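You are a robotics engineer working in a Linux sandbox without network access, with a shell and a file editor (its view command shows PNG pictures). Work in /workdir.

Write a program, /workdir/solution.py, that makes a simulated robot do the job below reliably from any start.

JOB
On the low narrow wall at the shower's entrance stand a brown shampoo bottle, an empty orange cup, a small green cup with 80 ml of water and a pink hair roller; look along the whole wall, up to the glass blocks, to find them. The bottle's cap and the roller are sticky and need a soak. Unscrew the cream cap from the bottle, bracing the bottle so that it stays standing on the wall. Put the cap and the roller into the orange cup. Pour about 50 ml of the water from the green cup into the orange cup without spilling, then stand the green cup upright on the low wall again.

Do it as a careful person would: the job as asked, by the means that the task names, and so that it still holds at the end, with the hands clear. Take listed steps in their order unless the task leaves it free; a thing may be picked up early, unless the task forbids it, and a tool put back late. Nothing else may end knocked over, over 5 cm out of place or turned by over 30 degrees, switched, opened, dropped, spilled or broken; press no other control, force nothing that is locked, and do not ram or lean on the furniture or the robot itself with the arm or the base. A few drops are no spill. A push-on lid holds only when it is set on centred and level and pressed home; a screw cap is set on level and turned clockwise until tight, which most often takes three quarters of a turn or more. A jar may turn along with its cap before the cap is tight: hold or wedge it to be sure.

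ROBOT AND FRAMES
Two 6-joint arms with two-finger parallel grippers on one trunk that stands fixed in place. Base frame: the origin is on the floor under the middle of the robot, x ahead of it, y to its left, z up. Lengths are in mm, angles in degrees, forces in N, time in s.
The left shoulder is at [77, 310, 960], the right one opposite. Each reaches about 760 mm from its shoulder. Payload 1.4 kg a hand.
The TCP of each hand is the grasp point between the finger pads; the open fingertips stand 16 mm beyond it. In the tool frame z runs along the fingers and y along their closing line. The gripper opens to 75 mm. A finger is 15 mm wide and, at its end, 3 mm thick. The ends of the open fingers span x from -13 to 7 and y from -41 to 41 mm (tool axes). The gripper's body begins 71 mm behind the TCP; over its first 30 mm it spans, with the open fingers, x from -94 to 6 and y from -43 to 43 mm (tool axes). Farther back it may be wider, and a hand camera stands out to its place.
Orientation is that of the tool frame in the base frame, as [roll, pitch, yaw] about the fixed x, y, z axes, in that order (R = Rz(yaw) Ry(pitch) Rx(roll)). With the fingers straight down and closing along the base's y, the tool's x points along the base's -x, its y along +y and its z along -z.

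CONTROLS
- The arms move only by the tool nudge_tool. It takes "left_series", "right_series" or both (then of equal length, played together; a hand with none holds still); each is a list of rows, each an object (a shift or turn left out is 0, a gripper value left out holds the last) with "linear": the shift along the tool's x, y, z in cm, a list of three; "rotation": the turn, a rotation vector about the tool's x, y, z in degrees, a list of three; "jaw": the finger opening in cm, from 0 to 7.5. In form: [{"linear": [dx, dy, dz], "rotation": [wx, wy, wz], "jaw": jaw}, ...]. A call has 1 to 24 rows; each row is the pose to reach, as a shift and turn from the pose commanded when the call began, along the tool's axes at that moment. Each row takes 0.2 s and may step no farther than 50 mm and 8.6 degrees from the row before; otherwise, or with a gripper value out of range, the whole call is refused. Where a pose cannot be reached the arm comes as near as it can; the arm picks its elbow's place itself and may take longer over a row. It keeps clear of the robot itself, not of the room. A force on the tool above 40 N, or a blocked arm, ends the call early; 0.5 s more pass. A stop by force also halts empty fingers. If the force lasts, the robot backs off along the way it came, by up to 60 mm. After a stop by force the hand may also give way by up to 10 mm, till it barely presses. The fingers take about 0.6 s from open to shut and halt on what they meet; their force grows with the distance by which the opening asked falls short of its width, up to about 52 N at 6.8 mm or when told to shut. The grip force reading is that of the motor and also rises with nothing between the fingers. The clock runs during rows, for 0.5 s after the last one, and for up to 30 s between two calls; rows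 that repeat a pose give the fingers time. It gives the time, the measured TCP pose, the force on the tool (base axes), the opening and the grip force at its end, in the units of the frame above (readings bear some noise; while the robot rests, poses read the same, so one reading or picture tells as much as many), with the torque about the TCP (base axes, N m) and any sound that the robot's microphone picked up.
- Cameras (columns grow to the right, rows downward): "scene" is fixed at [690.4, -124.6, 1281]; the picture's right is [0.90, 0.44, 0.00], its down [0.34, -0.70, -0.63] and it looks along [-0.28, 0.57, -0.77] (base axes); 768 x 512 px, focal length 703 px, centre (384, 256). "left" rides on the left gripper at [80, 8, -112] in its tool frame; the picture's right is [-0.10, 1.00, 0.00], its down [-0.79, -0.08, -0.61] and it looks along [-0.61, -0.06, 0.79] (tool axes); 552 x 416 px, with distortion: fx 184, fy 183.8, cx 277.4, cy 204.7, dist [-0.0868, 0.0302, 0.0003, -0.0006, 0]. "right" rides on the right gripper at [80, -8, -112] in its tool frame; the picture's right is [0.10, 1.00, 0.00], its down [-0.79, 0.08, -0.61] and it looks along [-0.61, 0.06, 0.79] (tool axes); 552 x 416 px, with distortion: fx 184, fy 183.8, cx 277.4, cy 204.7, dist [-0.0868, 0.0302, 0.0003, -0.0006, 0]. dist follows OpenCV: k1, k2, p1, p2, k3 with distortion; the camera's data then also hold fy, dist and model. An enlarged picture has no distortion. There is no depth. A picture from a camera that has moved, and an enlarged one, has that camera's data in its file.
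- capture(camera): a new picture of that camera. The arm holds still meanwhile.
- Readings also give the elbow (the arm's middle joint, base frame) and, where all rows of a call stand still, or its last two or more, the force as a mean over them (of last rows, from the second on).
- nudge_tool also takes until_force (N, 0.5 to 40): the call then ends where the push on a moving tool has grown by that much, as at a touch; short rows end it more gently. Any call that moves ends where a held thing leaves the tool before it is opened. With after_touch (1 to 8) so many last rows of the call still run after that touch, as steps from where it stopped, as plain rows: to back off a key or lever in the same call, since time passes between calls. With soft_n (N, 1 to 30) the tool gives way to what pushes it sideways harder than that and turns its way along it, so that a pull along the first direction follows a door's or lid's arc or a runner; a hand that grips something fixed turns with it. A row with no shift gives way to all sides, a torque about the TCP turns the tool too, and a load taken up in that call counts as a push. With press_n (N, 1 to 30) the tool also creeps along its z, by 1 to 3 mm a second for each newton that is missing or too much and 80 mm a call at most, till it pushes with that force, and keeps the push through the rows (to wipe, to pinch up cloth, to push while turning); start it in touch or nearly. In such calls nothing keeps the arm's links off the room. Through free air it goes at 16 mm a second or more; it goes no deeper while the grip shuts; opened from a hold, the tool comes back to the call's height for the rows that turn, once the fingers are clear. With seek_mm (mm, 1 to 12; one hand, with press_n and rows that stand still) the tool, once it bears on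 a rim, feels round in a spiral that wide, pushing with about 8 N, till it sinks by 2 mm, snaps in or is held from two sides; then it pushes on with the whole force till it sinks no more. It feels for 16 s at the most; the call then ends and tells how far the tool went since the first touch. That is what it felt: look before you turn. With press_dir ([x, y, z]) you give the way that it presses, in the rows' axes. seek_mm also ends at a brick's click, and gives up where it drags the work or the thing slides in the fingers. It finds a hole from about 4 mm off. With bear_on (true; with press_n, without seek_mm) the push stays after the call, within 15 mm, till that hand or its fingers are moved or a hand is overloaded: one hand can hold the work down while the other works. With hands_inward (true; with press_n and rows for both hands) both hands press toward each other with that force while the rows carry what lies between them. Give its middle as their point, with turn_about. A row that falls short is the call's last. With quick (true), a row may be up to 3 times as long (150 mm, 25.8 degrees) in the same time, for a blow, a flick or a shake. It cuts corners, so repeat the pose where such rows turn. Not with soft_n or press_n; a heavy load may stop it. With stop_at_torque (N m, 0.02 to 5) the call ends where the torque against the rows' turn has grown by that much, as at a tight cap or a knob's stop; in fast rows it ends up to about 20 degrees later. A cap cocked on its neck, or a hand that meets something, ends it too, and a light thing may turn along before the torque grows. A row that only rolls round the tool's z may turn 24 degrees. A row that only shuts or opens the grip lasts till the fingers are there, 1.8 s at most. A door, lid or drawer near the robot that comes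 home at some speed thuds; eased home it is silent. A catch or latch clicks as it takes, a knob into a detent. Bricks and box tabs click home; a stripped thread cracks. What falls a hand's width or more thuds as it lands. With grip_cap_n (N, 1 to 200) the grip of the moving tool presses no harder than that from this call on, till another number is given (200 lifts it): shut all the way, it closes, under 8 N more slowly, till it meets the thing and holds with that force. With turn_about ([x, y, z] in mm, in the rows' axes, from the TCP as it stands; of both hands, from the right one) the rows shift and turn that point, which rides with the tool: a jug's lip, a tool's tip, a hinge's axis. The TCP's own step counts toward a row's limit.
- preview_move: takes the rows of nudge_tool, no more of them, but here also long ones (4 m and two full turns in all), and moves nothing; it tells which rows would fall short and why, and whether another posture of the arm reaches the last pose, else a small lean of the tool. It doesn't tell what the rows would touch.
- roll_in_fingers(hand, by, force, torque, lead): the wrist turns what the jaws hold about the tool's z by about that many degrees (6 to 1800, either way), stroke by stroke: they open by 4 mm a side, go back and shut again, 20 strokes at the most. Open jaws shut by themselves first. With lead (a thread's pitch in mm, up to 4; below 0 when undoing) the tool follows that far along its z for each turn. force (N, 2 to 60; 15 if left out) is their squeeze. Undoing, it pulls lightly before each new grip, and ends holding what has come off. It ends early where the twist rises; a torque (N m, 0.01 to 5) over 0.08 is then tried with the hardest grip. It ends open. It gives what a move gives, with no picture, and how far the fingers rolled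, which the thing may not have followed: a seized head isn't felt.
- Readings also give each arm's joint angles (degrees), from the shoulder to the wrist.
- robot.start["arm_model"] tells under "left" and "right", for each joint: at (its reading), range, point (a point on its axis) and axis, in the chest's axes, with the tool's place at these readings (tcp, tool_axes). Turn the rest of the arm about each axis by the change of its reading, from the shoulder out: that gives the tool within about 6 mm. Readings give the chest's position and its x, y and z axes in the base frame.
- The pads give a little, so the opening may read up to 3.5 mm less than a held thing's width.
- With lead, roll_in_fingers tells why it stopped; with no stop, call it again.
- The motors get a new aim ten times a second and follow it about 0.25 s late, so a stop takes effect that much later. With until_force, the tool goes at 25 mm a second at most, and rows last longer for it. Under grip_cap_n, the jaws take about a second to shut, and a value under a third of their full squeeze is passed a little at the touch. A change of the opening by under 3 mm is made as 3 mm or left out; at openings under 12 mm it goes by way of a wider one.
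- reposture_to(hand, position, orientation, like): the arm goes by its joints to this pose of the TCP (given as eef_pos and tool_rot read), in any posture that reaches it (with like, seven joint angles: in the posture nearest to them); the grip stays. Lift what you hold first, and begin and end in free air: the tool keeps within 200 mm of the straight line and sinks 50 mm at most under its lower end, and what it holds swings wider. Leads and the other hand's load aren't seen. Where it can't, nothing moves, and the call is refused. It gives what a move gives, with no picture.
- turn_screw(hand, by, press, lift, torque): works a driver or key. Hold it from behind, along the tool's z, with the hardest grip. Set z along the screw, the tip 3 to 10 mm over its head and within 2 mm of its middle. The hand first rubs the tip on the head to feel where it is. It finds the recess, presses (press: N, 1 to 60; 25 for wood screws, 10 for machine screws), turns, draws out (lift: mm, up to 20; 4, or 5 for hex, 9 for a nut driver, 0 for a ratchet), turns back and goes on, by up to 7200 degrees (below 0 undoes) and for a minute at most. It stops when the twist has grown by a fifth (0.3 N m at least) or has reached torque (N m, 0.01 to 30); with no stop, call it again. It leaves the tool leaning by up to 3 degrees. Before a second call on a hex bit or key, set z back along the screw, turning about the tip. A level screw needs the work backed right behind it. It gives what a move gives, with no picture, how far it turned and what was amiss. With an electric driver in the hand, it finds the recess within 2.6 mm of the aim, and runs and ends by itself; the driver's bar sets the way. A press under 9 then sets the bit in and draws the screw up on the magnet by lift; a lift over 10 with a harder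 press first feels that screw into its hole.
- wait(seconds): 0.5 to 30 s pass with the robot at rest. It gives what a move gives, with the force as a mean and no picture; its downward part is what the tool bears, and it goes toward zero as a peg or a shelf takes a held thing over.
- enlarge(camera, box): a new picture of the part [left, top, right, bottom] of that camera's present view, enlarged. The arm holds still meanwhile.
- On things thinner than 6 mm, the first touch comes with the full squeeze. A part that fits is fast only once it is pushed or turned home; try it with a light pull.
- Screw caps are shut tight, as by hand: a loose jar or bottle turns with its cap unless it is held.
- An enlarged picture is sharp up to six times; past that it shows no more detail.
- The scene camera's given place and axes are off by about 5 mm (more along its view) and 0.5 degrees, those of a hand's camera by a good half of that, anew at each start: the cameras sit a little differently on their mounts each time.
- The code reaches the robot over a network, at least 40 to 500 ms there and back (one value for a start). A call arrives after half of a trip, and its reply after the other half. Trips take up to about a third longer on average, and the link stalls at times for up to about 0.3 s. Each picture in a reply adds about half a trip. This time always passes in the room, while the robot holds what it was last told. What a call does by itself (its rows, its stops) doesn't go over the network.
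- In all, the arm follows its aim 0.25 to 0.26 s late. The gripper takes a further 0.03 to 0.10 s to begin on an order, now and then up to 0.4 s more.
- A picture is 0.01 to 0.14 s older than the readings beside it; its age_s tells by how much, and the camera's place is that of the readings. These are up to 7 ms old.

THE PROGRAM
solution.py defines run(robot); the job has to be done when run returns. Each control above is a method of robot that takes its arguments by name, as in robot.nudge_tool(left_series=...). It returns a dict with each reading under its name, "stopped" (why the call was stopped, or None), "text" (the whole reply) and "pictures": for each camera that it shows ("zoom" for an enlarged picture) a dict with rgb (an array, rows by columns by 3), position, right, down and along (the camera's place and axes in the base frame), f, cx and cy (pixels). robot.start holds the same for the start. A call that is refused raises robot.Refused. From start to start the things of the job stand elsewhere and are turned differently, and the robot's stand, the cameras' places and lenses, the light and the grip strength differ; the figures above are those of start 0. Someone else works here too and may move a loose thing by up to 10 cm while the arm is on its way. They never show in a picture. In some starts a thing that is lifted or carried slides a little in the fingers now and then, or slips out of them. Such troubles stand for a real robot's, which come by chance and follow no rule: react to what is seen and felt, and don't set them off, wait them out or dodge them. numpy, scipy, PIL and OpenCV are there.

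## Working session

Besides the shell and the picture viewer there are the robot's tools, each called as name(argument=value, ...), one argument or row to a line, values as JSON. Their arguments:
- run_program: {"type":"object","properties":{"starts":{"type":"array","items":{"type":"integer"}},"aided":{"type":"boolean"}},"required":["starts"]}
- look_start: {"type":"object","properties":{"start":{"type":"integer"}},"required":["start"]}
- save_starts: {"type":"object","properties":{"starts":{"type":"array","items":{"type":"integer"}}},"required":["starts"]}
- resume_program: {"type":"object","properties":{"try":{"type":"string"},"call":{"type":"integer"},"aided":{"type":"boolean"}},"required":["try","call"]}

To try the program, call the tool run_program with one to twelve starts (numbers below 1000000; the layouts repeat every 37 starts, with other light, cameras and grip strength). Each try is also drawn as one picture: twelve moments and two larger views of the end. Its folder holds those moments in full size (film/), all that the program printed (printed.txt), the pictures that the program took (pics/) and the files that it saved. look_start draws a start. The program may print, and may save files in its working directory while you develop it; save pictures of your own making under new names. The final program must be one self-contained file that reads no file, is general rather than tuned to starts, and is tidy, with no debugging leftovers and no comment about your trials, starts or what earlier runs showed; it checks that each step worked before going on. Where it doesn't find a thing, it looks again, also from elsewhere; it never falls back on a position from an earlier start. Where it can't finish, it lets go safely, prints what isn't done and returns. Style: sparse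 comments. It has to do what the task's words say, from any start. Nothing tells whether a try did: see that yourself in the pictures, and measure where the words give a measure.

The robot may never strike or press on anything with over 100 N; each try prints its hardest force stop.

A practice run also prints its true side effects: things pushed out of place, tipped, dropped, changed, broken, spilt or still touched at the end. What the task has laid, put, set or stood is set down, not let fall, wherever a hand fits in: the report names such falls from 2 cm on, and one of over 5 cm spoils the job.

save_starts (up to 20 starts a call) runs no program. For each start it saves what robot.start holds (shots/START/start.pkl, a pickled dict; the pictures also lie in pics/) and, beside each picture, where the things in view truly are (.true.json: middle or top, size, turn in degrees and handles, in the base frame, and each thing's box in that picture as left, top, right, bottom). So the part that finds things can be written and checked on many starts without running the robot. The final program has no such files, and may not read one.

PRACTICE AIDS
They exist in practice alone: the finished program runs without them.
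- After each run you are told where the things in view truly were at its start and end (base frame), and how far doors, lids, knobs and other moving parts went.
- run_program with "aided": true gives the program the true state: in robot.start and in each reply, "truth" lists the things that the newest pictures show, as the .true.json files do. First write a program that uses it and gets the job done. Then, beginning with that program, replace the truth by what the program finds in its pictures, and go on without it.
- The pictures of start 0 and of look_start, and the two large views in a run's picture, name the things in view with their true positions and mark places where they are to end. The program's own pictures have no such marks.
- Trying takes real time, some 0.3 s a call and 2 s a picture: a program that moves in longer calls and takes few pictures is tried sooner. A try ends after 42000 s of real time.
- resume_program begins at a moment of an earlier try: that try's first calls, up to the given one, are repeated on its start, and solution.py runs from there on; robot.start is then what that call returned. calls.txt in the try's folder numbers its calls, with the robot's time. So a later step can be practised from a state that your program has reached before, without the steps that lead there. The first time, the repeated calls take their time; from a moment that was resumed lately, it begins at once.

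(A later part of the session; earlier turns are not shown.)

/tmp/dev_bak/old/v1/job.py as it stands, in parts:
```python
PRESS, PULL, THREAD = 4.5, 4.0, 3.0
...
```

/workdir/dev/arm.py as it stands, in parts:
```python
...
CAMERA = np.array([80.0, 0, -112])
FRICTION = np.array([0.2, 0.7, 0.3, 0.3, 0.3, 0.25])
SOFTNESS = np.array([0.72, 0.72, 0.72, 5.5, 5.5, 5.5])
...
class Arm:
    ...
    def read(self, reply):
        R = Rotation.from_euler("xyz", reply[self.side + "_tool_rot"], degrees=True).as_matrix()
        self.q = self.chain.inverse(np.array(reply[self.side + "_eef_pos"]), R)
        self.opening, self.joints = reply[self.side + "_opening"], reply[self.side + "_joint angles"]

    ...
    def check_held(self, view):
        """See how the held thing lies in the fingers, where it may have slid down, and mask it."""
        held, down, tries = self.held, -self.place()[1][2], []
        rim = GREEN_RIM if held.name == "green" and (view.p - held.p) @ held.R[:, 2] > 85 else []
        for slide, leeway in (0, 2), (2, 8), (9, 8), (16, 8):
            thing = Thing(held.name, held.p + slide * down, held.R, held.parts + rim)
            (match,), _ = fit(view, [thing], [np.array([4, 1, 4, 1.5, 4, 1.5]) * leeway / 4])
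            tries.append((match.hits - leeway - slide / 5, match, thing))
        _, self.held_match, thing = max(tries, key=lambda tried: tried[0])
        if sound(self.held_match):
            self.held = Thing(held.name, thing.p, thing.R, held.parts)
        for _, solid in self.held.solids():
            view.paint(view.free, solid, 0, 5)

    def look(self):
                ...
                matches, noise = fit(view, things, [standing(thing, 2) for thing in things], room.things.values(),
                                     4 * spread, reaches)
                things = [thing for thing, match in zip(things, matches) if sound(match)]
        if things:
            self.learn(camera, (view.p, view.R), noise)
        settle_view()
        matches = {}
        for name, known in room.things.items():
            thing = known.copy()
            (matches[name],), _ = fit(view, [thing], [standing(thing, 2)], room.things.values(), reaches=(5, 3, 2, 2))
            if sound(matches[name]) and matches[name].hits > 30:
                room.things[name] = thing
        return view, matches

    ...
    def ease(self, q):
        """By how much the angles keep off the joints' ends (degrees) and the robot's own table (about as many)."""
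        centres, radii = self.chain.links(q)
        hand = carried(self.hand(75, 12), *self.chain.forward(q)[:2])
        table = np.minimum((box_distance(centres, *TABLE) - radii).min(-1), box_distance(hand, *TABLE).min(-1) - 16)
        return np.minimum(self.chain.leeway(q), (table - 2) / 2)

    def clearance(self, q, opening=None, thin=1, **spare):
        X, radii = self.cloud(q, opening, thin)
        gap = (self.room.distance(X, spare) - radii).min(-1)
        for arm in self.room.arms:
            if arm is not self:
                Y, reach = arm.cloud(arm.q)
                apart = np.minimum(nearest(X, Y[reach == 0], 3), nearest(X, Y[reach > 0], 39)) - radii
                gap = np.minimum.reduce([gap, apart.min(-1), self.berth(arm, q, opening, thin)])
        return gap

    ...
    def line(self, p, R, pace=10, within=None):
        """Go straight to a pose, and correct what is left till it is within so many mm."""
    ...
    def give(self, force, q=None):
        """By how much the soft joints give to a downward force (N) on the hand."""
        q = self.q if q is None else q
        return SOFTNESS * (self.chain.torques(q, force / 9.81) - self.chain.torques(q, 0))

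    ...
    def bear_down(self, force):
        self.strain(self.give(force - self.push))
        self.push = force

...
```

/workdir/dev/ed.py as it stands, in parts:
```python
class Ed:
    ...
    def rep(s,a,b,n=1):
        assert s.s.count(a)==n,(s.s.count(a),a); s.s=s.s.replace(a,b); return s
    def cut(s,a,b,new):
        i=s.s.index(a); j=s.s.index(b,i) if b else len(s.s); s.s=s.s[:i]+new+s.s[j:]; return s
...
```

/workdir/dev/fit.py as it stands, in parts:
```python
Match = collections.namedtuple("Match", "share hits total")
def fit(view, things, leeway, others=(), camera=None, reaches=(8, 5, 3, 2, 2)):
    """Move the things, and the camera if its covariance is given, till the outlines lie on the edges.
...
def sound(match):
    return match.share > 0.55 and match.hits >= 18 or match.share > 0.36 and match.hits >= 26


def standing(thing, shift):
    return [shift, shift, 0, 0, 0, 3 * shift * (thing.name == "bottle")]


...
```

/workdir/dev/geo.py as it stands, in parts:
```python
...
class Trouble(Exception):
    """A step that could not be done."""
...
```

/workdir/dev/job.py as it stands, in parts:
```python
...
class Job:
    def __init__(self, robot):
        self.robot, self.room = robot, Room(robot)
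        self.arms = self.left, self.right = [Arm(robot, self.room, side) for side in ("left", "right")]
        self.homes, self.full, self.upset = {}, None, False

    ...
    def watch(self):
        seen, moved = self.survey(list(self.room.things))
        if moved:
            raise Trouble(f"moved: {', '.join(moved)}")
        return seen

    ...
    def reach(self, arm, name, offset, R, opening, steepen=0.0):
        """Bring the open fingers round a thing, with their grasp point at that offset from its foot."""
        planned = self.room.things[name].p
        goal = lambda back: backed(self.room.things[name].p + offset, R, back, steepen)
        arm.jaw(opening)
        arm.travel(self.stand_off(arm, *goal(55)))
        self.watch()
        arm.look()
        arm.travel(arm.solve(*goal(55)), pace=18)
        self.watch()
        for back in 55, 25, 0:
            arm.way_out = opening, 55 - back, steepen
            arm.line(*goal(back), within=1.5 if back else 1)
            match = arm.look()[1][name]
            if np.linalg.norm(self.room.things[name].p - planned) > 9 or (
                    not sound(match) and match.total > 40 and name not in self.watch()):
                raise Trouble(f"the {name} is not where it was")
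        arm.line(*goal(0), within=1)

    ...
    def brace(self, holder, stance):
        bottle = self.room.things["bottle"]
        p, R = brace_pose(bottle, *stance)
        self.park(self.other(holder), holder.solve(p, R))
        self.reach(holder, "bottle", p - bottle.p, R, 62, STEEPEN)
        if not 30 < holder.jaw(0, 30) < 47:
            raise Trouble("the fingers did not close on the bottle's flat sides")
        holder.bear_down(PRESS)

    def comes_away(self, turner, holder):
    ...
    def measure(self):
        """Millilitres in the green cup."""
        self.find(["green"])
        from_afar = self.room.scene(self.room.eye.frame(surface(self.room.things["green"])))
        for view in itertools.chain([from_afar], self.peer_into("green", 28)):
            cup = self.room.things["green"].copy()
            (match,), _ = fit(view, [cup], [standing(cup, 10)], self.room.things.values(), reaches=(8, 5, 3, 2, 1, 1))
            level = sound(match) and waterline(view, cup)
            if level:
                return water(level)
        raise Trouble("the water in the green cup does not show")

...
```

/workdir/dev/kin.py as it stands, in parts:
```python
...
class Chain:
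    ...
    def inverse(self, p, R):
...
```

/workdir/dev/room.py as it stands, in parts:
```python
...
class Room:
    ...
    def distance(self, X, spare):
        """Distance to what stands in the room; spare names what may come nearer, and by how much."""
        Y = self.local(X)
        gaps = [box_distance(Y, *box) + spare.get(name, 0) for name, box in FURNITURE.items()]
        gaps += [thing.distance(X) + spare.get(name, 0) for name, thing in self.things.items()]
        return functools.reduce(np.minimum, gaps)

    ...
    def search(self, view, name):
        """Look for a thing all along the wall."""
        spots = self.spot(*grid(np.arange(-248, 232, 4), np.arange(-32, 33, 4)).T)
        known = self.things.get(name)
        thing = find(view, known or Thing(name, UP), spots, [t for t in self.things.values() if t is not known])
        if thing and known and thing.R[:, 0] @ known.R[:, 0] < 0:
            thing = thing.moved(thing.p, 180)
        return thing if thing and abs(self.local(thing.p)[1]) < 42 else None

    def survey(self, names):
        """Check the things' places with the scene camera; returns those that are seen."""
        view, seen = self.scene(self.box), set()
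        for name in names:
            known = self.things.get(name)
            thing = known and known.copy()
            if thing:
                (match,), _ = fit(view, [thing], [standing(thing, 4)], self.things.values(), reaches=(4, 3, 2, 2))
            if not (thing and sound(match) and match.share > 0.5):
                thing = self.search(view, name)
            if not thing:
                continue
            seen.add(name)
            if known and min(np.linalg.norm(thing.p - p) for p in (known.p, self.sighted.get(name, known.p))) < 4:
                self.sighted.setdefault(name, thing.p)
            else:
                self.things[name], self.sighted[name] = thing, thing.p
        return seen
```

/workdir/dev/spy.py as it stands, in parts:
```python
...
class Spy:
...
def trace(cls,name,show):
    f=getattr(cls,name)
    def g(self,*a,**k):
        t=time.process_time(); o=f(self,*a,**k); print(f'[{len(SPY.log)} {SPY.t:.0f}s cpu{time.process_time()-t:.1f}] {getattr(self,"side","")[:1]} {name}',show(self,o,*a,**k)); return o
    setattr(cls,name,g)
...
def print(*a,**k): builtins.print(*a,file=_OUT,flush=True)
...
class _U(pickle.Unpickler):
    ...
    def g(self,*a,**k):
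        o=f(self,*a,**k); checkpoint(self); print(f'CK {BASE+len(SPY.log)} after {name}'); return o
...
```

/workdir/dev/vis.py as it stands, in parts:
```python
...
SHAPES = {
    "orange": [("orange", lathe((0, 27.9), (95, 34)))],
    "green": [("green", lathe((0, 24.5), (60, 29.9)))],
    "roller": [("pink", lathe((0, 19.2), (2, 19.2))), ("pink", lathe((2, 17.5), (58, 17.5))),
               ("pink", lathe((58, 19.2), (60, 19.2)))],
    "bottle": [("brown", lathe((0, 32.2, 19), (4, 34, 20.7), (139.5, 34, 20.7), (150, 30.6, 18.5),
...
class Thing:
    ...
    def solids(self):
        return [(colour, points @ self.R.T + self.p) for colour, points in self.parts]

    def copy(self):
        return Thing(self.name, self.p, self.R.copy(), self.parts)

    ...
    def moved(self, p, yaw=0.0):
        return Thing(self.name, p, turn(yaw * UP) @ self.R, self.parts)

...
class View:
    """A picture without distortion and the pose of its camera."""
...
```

View /tmp/p.png

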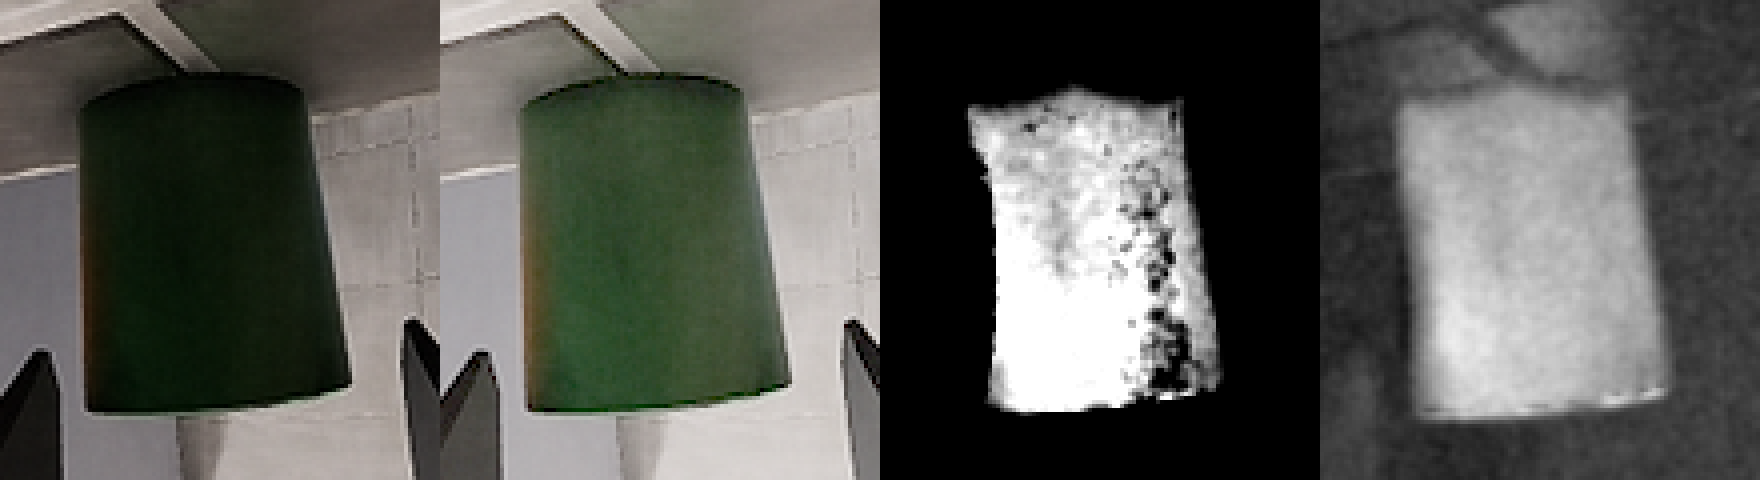

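```bash
cd /workdir/dev; cat > /tmp/e.py <<'E'
from ed import Ed
with Ed('fit.py') as e:
    e.rep('''def standing(''','''def refit(view, thing, leeway, others=(), reaches=(8, 5, 3, 2, 2), extra=()):
    """A fitted copy of a thing, and its match. Against the light the green cup shows only as a dark shape."""
    fitted = Thing(thing.name, thing.p, thing.R, [*thing.parts, *extra])
    (match,), _ = fit(view, [fitted], [leeway], others, reaches=reaches)
    if thing.name == "green" and not sound(match):
        shape = Thing(thing.name, thing.p, thing.R, [("dark", points) for _, points in thing.parts])
        (shape_match,), _ = fit(view, [shape], [leeway], others, reaches=reaches)
        if shape_match.share > 0.6:
            fitted, match = shape, shape_match
    return Thing(thing.name, fitted.p, fitted.R, thing.parts), match


def standing(''')
with Ed('arm.py') as e:
    e.cut('''        for slide, leeway in (0, 2)''','''        for _, solid in self.held.solids()''','''        for slide, leeway in (0, 2), (2, 8), (9, 8), (16, 8):
            thing, match = refit(view, held.moved(held.p + slide * down), leeway * HELD_LEEWAY, extra=rim)
            tries.append((match.hits - leeway - slide / 5, thing, match))
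        _, thing, self.held_match = max(tries, key=lambda tried: tried[0])
        if sound(self.held_match):
            self.held = thing
''')
    e.rep('''FRICTION = ''','''HELD_LEEWAY = np.array([1, 0.25, 1, 0.4, 1, 0.4])
FRICTION = ''')
    e.rep('''            thing = known.copy()
            (matches[name],), _ = fit(view, [thing], [standing(thing, 2)], room.things.values(), reaches=(5, 3, 2, 2))
''','''            thing, matches[name] = refit(view, known, standing(known, 2), room.things.values(), (5, 3, 2, 2))
''')
    e.rep('''gap = (self.room.distance(X, spare) - radii).min(-1)''','''gap = (self.room.distance(X, spare) - 1.2 * radii).min(-1)''')
with Ed('room.py') as e:
    e.cut('''            known = self.things.get(name)
            thing = known and''','''            if not thing:
                continue''','''            known, thing = self.things.get(name), None
            if known:
                thing, match = refit(view, known, standing(known, 4), self.things.values(), (4, 3, 2, 2))
            if not (known and sound(match) and match.share > 0.5):
                thing = self.search(view, name)
''')
with Ed('job.py') as e:
    e.rep('''self.homes, self.full, self.upset = {}, None, False''','''self.homes, self.full, self.upset, self.missed = {}, None, False, None''')
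    e.cut('''            if np.linalg.norm(self.room.things[name].p - planned) > 9 or (''','''        arm.line(*goal(0), within=1)''','''            missed = not sound(match) and match.total > 40 and name != self.missed and name not in self.watch()
            if missed or np.linalg.norm(self.room.things[name].p - planned) > 9:
                self.missed = name
                raise Trouble(f"the {name} does not show where it was")
        self.missed = None
''')
    e.rep('''        holder.bear_down(PRESS)
''','''        order = holder.chain.inverse(*holder.order)
        holder.bear_down(next((force for force in (PRESS, 3.5, 2.5) if holder.ease(order + holder.give(force)) > 2.5), 1.5))
''')
    e.rep('''            cup = self.room.things["green"].copy()
            (match,), _ = fit(view, [cup], [standing(cup, 10)], self.room.things.values(), reaches=(8, 5, 3, 2, 1, 1))
''','''            known = self.room.things["green"]
            cup, match = refit(view, known, standing(known, 10), self.room.things.values(), (8, 5, 3, 2, 1, 1))
''')
E
PYTHONPATH=. python3 /tmp/e.py; ./mk.sh spy.py e8.py
cat > /tmp/a.py <<'E'
exec(open('/workdir/dev/t_ck.py').read())
import glob
for run in sorted(glob.glob('/workdir/runs/040*')+glob.glob('/workdir/runs/038*')):
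  start,log=pickle.load(open(run+'/log.pkl','rb')); V=pickle.load(open(run+'/views.pkl','rb'))
  tr={int(l[1:].split()[0]):l for l in open(run+'/trace.txt') if ' look ' in l}
  import re
  for call,vp,vR,free,things in V:
    m=re.search(r' g(\d\.\d\d)/(\d+)',tr[call])
    if not m or int(m[2])==0 or sound(Match(float(m[1]),int(m[2]),0)) or int(m[2])/float(m[1])<30: continue
    pic=log[call-1][2]['pictures']['zoom']; v=View({**pic,'rgb':cv2.imdecode(pic['rgb'],1)}); v.p,v.R=vp,vR
    v.free=np.unpackbits(free).reshape(v.free.shape).astype('f4'); T=[Thing(n,p,R,SHAPES[n][:k]) for n,p,R,k in things]; g=next(t for t in T if t.name=='green')
    t,mm=refit(v,g,standing(g,2),T,(5,3,2,2)); print(run[14:],call,m[0],'->%.2f/%d'%mm[:2],t.p-g.p)
E
python3 /tmp/a.py; (python3 t_all.py $(seq 0 2 36) > /tmp/all0.txt &  python3 t_all.py $(seq 1 2 35) > /tmp/all1.txt; wait); cat /tmp/all0.txt /tmp/all1.txt | sort -n | cut -c1-250
```

```text
038_start33 220  g0.35/28 ->0.76/62 [ 0.   0.3 -0. ]
038_start33 222  g0.25/26 ->0.90/94 [-1.1 -0.1 -0. ]
038_start33 228  g0.15/17 ->0.95/104 [-0.8 -0.6 -0. ]
038_start7 198  g0.54/25 ->0.54/25 [1.1 0.6 0. ]
038_start7 423  g0.41/22 ->0.41/22 [ 0.2 -1.1 -0. ]
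038_start7 434  g0.42/24 ->0.42/24 [-0.8 -2.  -0. ]
040_start16 84  g0.26/11 ->0.26/11 [-0.1 -0.  -0. ]
040_start16 148  g0.40/24 ->0.85/52 [-0.8  2.3 -0. ]
040_start16 150  g0.33/23 ->0.85/61 [-1.1  3.  -0. ]
040_start16 153  g0.14/12 ->0.91/80 [-0.9  1.8 -0. ]
040_start17 364  g0.17/15 ->0.17/15 [ 0.8 -1.4 -0. ]
040_start17 388  g0.14/12 ->0.14/12 [ 1.4 -1.5 -0. ]
040_start17 412  g0.35/27 ->0.76/60 [-1.5  2.9 -0. ]
040_start17 441  g0.18/16 ->0.18/16 [ 0.6 -0.8 -0. ]
040_start17 471  g0.16/15 ->0.65/60 [-0.5  2.  -0. ]
040_start17 502  g0.17/15 ->0.17/15 [ 0.2 -1.3 -0. ]
040_start20 153  g0.29/23 ->0.74/58 [-1.9  3.  -0. ]
040_start20 157  g0.24/23 ->0.95/92 [-3.2  4.4 -0. ]
040_start20 163  g0.13/14 ->0.98/108 [-4.3  2.2 -0. ]
0 g-15>25 l58/0/70 m18; o-127>-50 l66/70/90 m17; b210>-128 l31/40/40 LIFT m7; BRACE r 80 15 122  b-128>184 l68/-10/50 LIFT m-2; ROL l37/0/74 o-50>-89 l66/70/90 m17; POUR l58/300/30 300 0 12s
1 b86>64 l31/10/90 m20; BRACE r 68 25 130  ROL l37/220/74 o-104>-125 l66/330/90 m17; POUR l58/340/100 20 180 11s
2 o-83>-119 l66/300/90 m17; g28>-45 l58/60/90 m20; b195>28 l31/300/130 m16; BRACE r 68 25 130  b28>195 l41/248/130 m10; ROL l37/250/74 POUR l58/50/110 50 180 6s
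3 g11>-57 l58/40/90 m20; b191>16 l31/270/130 m18; BRACE r 68 22 126  b16>176 l41/68/50 m10; ROL l37/240/74 POUR l58/30/90 30 180 8s
4 r-136>-160 r37/310/90 m20; o-40>-96 l66/310/90 m17; g46>-21 l58/320/100 m7; b121>52 l31/290/90 m18; BRACE r 70 20 120  b52>121 l41/70/90 m16; ROL l37/260/74 POUR l58/240/50 240 0 g-21>34 l58/50/90 m7; o-96>-40 l66/310/90 m17; 32s
5 o-30>-83 l66/340/90 m17; g85>-9 l58/340/90 m18; b176>64 l31/250/120 m18; BRACE r 70 20 120  b64>176 l41/-110/120 m16; ROL l37/0/74 POUR l58/250/40 250 0 g-9>44 l58/60/90 m19; o-83>-30 l66/310/90 m17; 19s
6 r-161>-184 l37/30/90 m20; o-11>-120 l66/310/90 m17; g76>-45 l58/330/100 m12; b171>28 l31/320/110 m18; BRACE r 71 20 120  b28>171 l41/-109/120 m15; ROL l37/260/74 POUR l58/250/50 250 0 g-45>63 l58/60/100 m18; o-120>-11 l66/310/90 m17; 18s
7 o-13>-84 l66/320/90 m17; g71>-9 l58/340/90 m18; b161>64 l31/320/100 m18; BRACE r 70 22 126  b64>161 l41/70/60 m7; ROL l37/0/74 POUR l58/50/110 40 180 g-9>62 l58/60/90 m18; o-84>-13 l66/300/90 m17; 20s
8 r-118>-184 l37/220/90 m20; o-23>-120 l66/310/90 m17; g65>-45 l58/330/100 m14; b157>28 l31/320/90 m18; BRACE r 71 22 126  b28>157 l41/251/90 m16; ROL l37/260/74 POUR l58/250/50 250 0 g-45>51 l58/60/90 m18; o-120>-23 l66/300/90 m17; 13s
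9 r-126>-183 l37/230/90 m20; o-34>-119 l66/310/90 m17; g52>-45 l58/80/90 m19; b207>28 l31/270/130 m18; BRACE r 71 20 120  b28>207 l41/-109/130 m8; ROL l37/260/74 POUR l58/250/50 250 0 g-45>41 l58/60/90 m20; o-119>-34 l66/310/90 m17; 13s
10 o-61>-97 l66/320/90 m17; g56>-9 l58/330/90 m18; b162>64 l31/260/110 m19; BRACE r 73 22 126  b64>162 l41/253/110 m17; ROL l37/0/74 POUR l58/30/100 30 180 7s
11 r-132>-176 l37/10/90 m20; o-29>-98 l66/330/90 m17; g58>-9 l58/10/90 m19; b195>64 l31/280/130 m17; BRACE r 73 22 126  b64>195 l41/253/130 m14; ROL l37/240/74 POUR l58/30/100 30 180 g-9>46 l58/40/100 m20; o-98>-29 l66/300/90 m17; 11s
12 r-125>-147 l37/250/90 m20; o-47>-83 l66/310/90 m17; g78>-9 l58/330/100 m13; b154>64 l31/320/90 m18; BRACE r 73 22 126  b64>154 l68/343/110 m6; ROL l37/260/74 POUR l58/50/110 50 180 9s
13 o-127>-134 l66/330/90 m17; g12>-45 l58/330/90 m18; b109>28 l31/260/90 m20; BRACE r 76 28 134  b28>109 l41/-104/90 m18; ROL l37/220/74 POUR l58/30/120 30 180 20s
14 g-34>17 l58/80/90 m20; b168>-56 l31/320/110 LIFT m19; BRACE r 74 20 120  b-56>168 l41/-106/120 LIFT m16; ROL l37/240/74 POUR l58/30/90 30 180 21s
15 r-148>-159 l37/220/90 m20; o-52>-96 l66/310/90 m17; g40>-21 l58/330/100 m5; b121>52 l31/290/90 m19; BRACE r 72 22 126  b52>121 l41/252/90 m17; ROL l37/260/74 POUR l58/90/90 30 180 g-21>22 l58/50/90 m5; o-96>-52 l66/300/90 m17; 14s
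16 g88>38 l58/0/40 m13; b188>112 l31/30/40 m16; BRACE r 11 15 95  b112>188 r41/11/30 m13; ROL r37/50/74 POUR r58/330/90 330 180 13s
17 o-61>-50 l66/280/90 m17; b177>-128 l31/30/50 LIFT m17; BRACE r 65 15 122  b-128>177 l41/65/40 LIFT m14; ROL l37/0/74 POUR l58/310/30 290 0 7s
18 b158>112 l31/40/60 m17; BRACE l -16 15 95  b112>158 r41/344/60 m15; ROL r37/60/74 POUR r58/320/90 320 180 8s
19 o-88>-97 l66/20/90 m17; g41>-9 l58/10/90 m19; b166>64 l31/320/100 m18; BRACE r 73 22 126  b64>166 l68/-17/120 m6; ROL l37/0/74 POUR l58/30/100 30 180 8s
20 b205>172 r41/53/40 m14; BRACE r 11 15 95  b172>205 r41/11/30 m11; ROL r37/80/74 POUR r58/320/60 320 0 10s
21 r-118>-148 r37/310/90 m20; o-46>-84 l66/310/90 m17; g50>-9 l58/340/90 m18; b152>64 l31/320/90 m19; BRACE r 70 20 120  b64>152 l41/-110/110 m16; ROL l37/260/74 POUR l58/50/100 40 180 13s
22 r-180>-184 l37/30/90 m20; o-54>-120 l66/310/90 m17; g86>-45 l58/340/110 m16; b180>28 l31/260/120 m18; BRACE r 71 25 130  b28>180 l41/-109/130 m11; ROL l37/260/74 POUR l58/250/50 250 0 g-45>20 l58/60/90 m20; o-120>-54 l66/310/90 m17; 17s
23 g-29>-57 l58/10/110 m10; b76>16 l31/40/90 m19; BRACE r 66 22 126  b16>76 l41/66/90 m17; ROL l37/0/74 POUR l58/40/110 40 180 12s
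24 r-118>-160 l37/260/90 m20; o-49>-96 l66/310/90 m17; g71>-21 l58/340/90 m18; b185>52 l31/280/120 m18; BRACE r 72 22 126  b52>185 l41/252/120 m14; ROL l37/260/74 POUR l58/250/50 250 0 g-21>25 l58/70/90 m20; o-96>-49 l66/310/90 m17; 10s
25 o-91>-119 l66/290/90 m17; g23>-45 l58/20/90 m19; b165>28 l31/310/110 m18; BRACE r 68 25 130  b28>165 l41/68/60 m16; ROL l37/230/74 POUR l58/50/110 50 180 6s
26 BRACE r 21 20 80  ROL r37/0/74 o-30>-43 r66/330/90 m17; POUR r58/300/100 320 180 4s
27 o-79>-83 l66/30/90 m17; g15>-9 l58/80/70 m9; b131>64 l31/330/90 m18; BRACE r 63 25 130  b64>131 l41/243/90 m16; ROL l37/0/74 POUR l58/80/70 60 0 9s
28 b146>88 l31/310/90 m20; BRACE r 84 20 120  b88>146 l41/-96/110 m17; ROL l37/240/74 POUR l58/260/90 260 180 3s
29 b126>88 l31/300/90 m20; BRACE r 69 20 110  b88>126 l41/-111/100 m17; ROL r37/90/74 POUR r58/150/90 110 180 7s
30 o-91>-120 l66/300/90 m17; g51>-45 l58/340/90 m18; b152>28 l31/340/90 m19; BRACE r 73 25 130  b28>152 l68/343/110 m6; ROL l37/230/74 POUR l58/50/110 50 180 4s
31 o-38>-83 l66/350/90 m17; g66>-9 l58/340/90 m18; b176>64 l31/260/120 m18; BRACE r 73 22 126  b64>176 l41/253/120 m16; ROL l37/0/74 POUR l58/50/110 50 180 g-9>37 l58/60/90 m19; o-83>-38 l66/310/90 m17; 6s
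32 o-109>-122 l66/330/90 m17; g-21>-33 l58/40/100 m20; b116>40 l31/0/90 m18; BRACE r 72 22 126  b40>116 l41/72/90 m16; ROL l37/240/74 POUR l58/30/100 30 180 10s
33 o4>-27 r66/320/90 m17; g115>62 l58/0/40 m3; b210>160 r41/46/30 m10; BRACE r 16 10 110  b160>195 r41/16/40 m15; ROL r37/40/74 POUR r58/70/60 120 0 7s
34 b209>112 l31/240/130 m4; BRACE r 75 15 122  b112>194 l68/345/120 m-1; ROL l37/240/74 POUR l58/30/100 30 180 5s
35 o-45>-72 l66/310/90 m17; g80>51 l58/0/90 m20; b189>124 l31/260/120 m12; BRACE r 76 15 122  b124>189 l68/-14/120 m4; ROL l37/250/74 POUR l58/30/100 30 180 9s
36 r-108>-160 l37/250/90 m20; o-38>-96 l66/310/90 m17; g98>-21 l58/330/90 m14; b181>52 l31/270/120 m18; BRACE r 74 25 130  b52>181 l68/-16/120 m6; ROL l37/260/74 POUR l58/50/110 50 180 g-21>37 l58/90/90 m20; o-96>-38 l66/40/90 m17; 4s
```

```bash
cd /workdir/dev; wc -l *.py | tail -40; cat mk.sh; ls /workdir; ls /workdir/runs 2>/dev/null | tail -20
```

```text
    18 t3.py
    18 t33.py
    21 t4.py
    20 t5.py
     4 t6.py
    16 t7.py
    20 t8.py
    39 t9.py
    28 t_all.py
    20 t_arms.py
    12 t_ax.py
     7 t_br.py
     5 t_ck.py
    36 t_dbg.py
    16 t_find.py
    39 t_flex.py
    32 t_flex2.py
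    22 t_fric.py
    28 t_hand.py
    24 t_held.py
    19 t_held2.py
    15 t_k.py
    15 t_lay.py
    17 t_mock1.py
    10 t_reach.py
    11 t_reach2.py
    11 t_rect.py
    23 t_self.py
    16 t_self2.py
    22 t_self3.py
    22 t_self4.py
    19 t_tip.py
    29 t_tip2.py
    24 t_wall.py
    25 t_wall2.py
    15 t_water.py
    12 t_water2.py
    54 v0.py
   227 vis.py
  3500 total
#!/bin/bash
cd /workdir/dev; cat geo.py vis.py fit.py kin.py room.py arm.py plan.py job.py "$@" > ../solution.py; python3 -m py_compile ../solution.py
__pycache__
ana.py
dev
mont.py
pics
runs
shots
solution.py
start0
031_start7
032_start29
033_start3
034_start3
035_start3
036_start3
037_start16
038_start0
038_start1
038_start18
038_start29
038_start33
038_start7
039_start0
040_start11
040_start16
040_start17
040_start20
040_start26
040_start6
```

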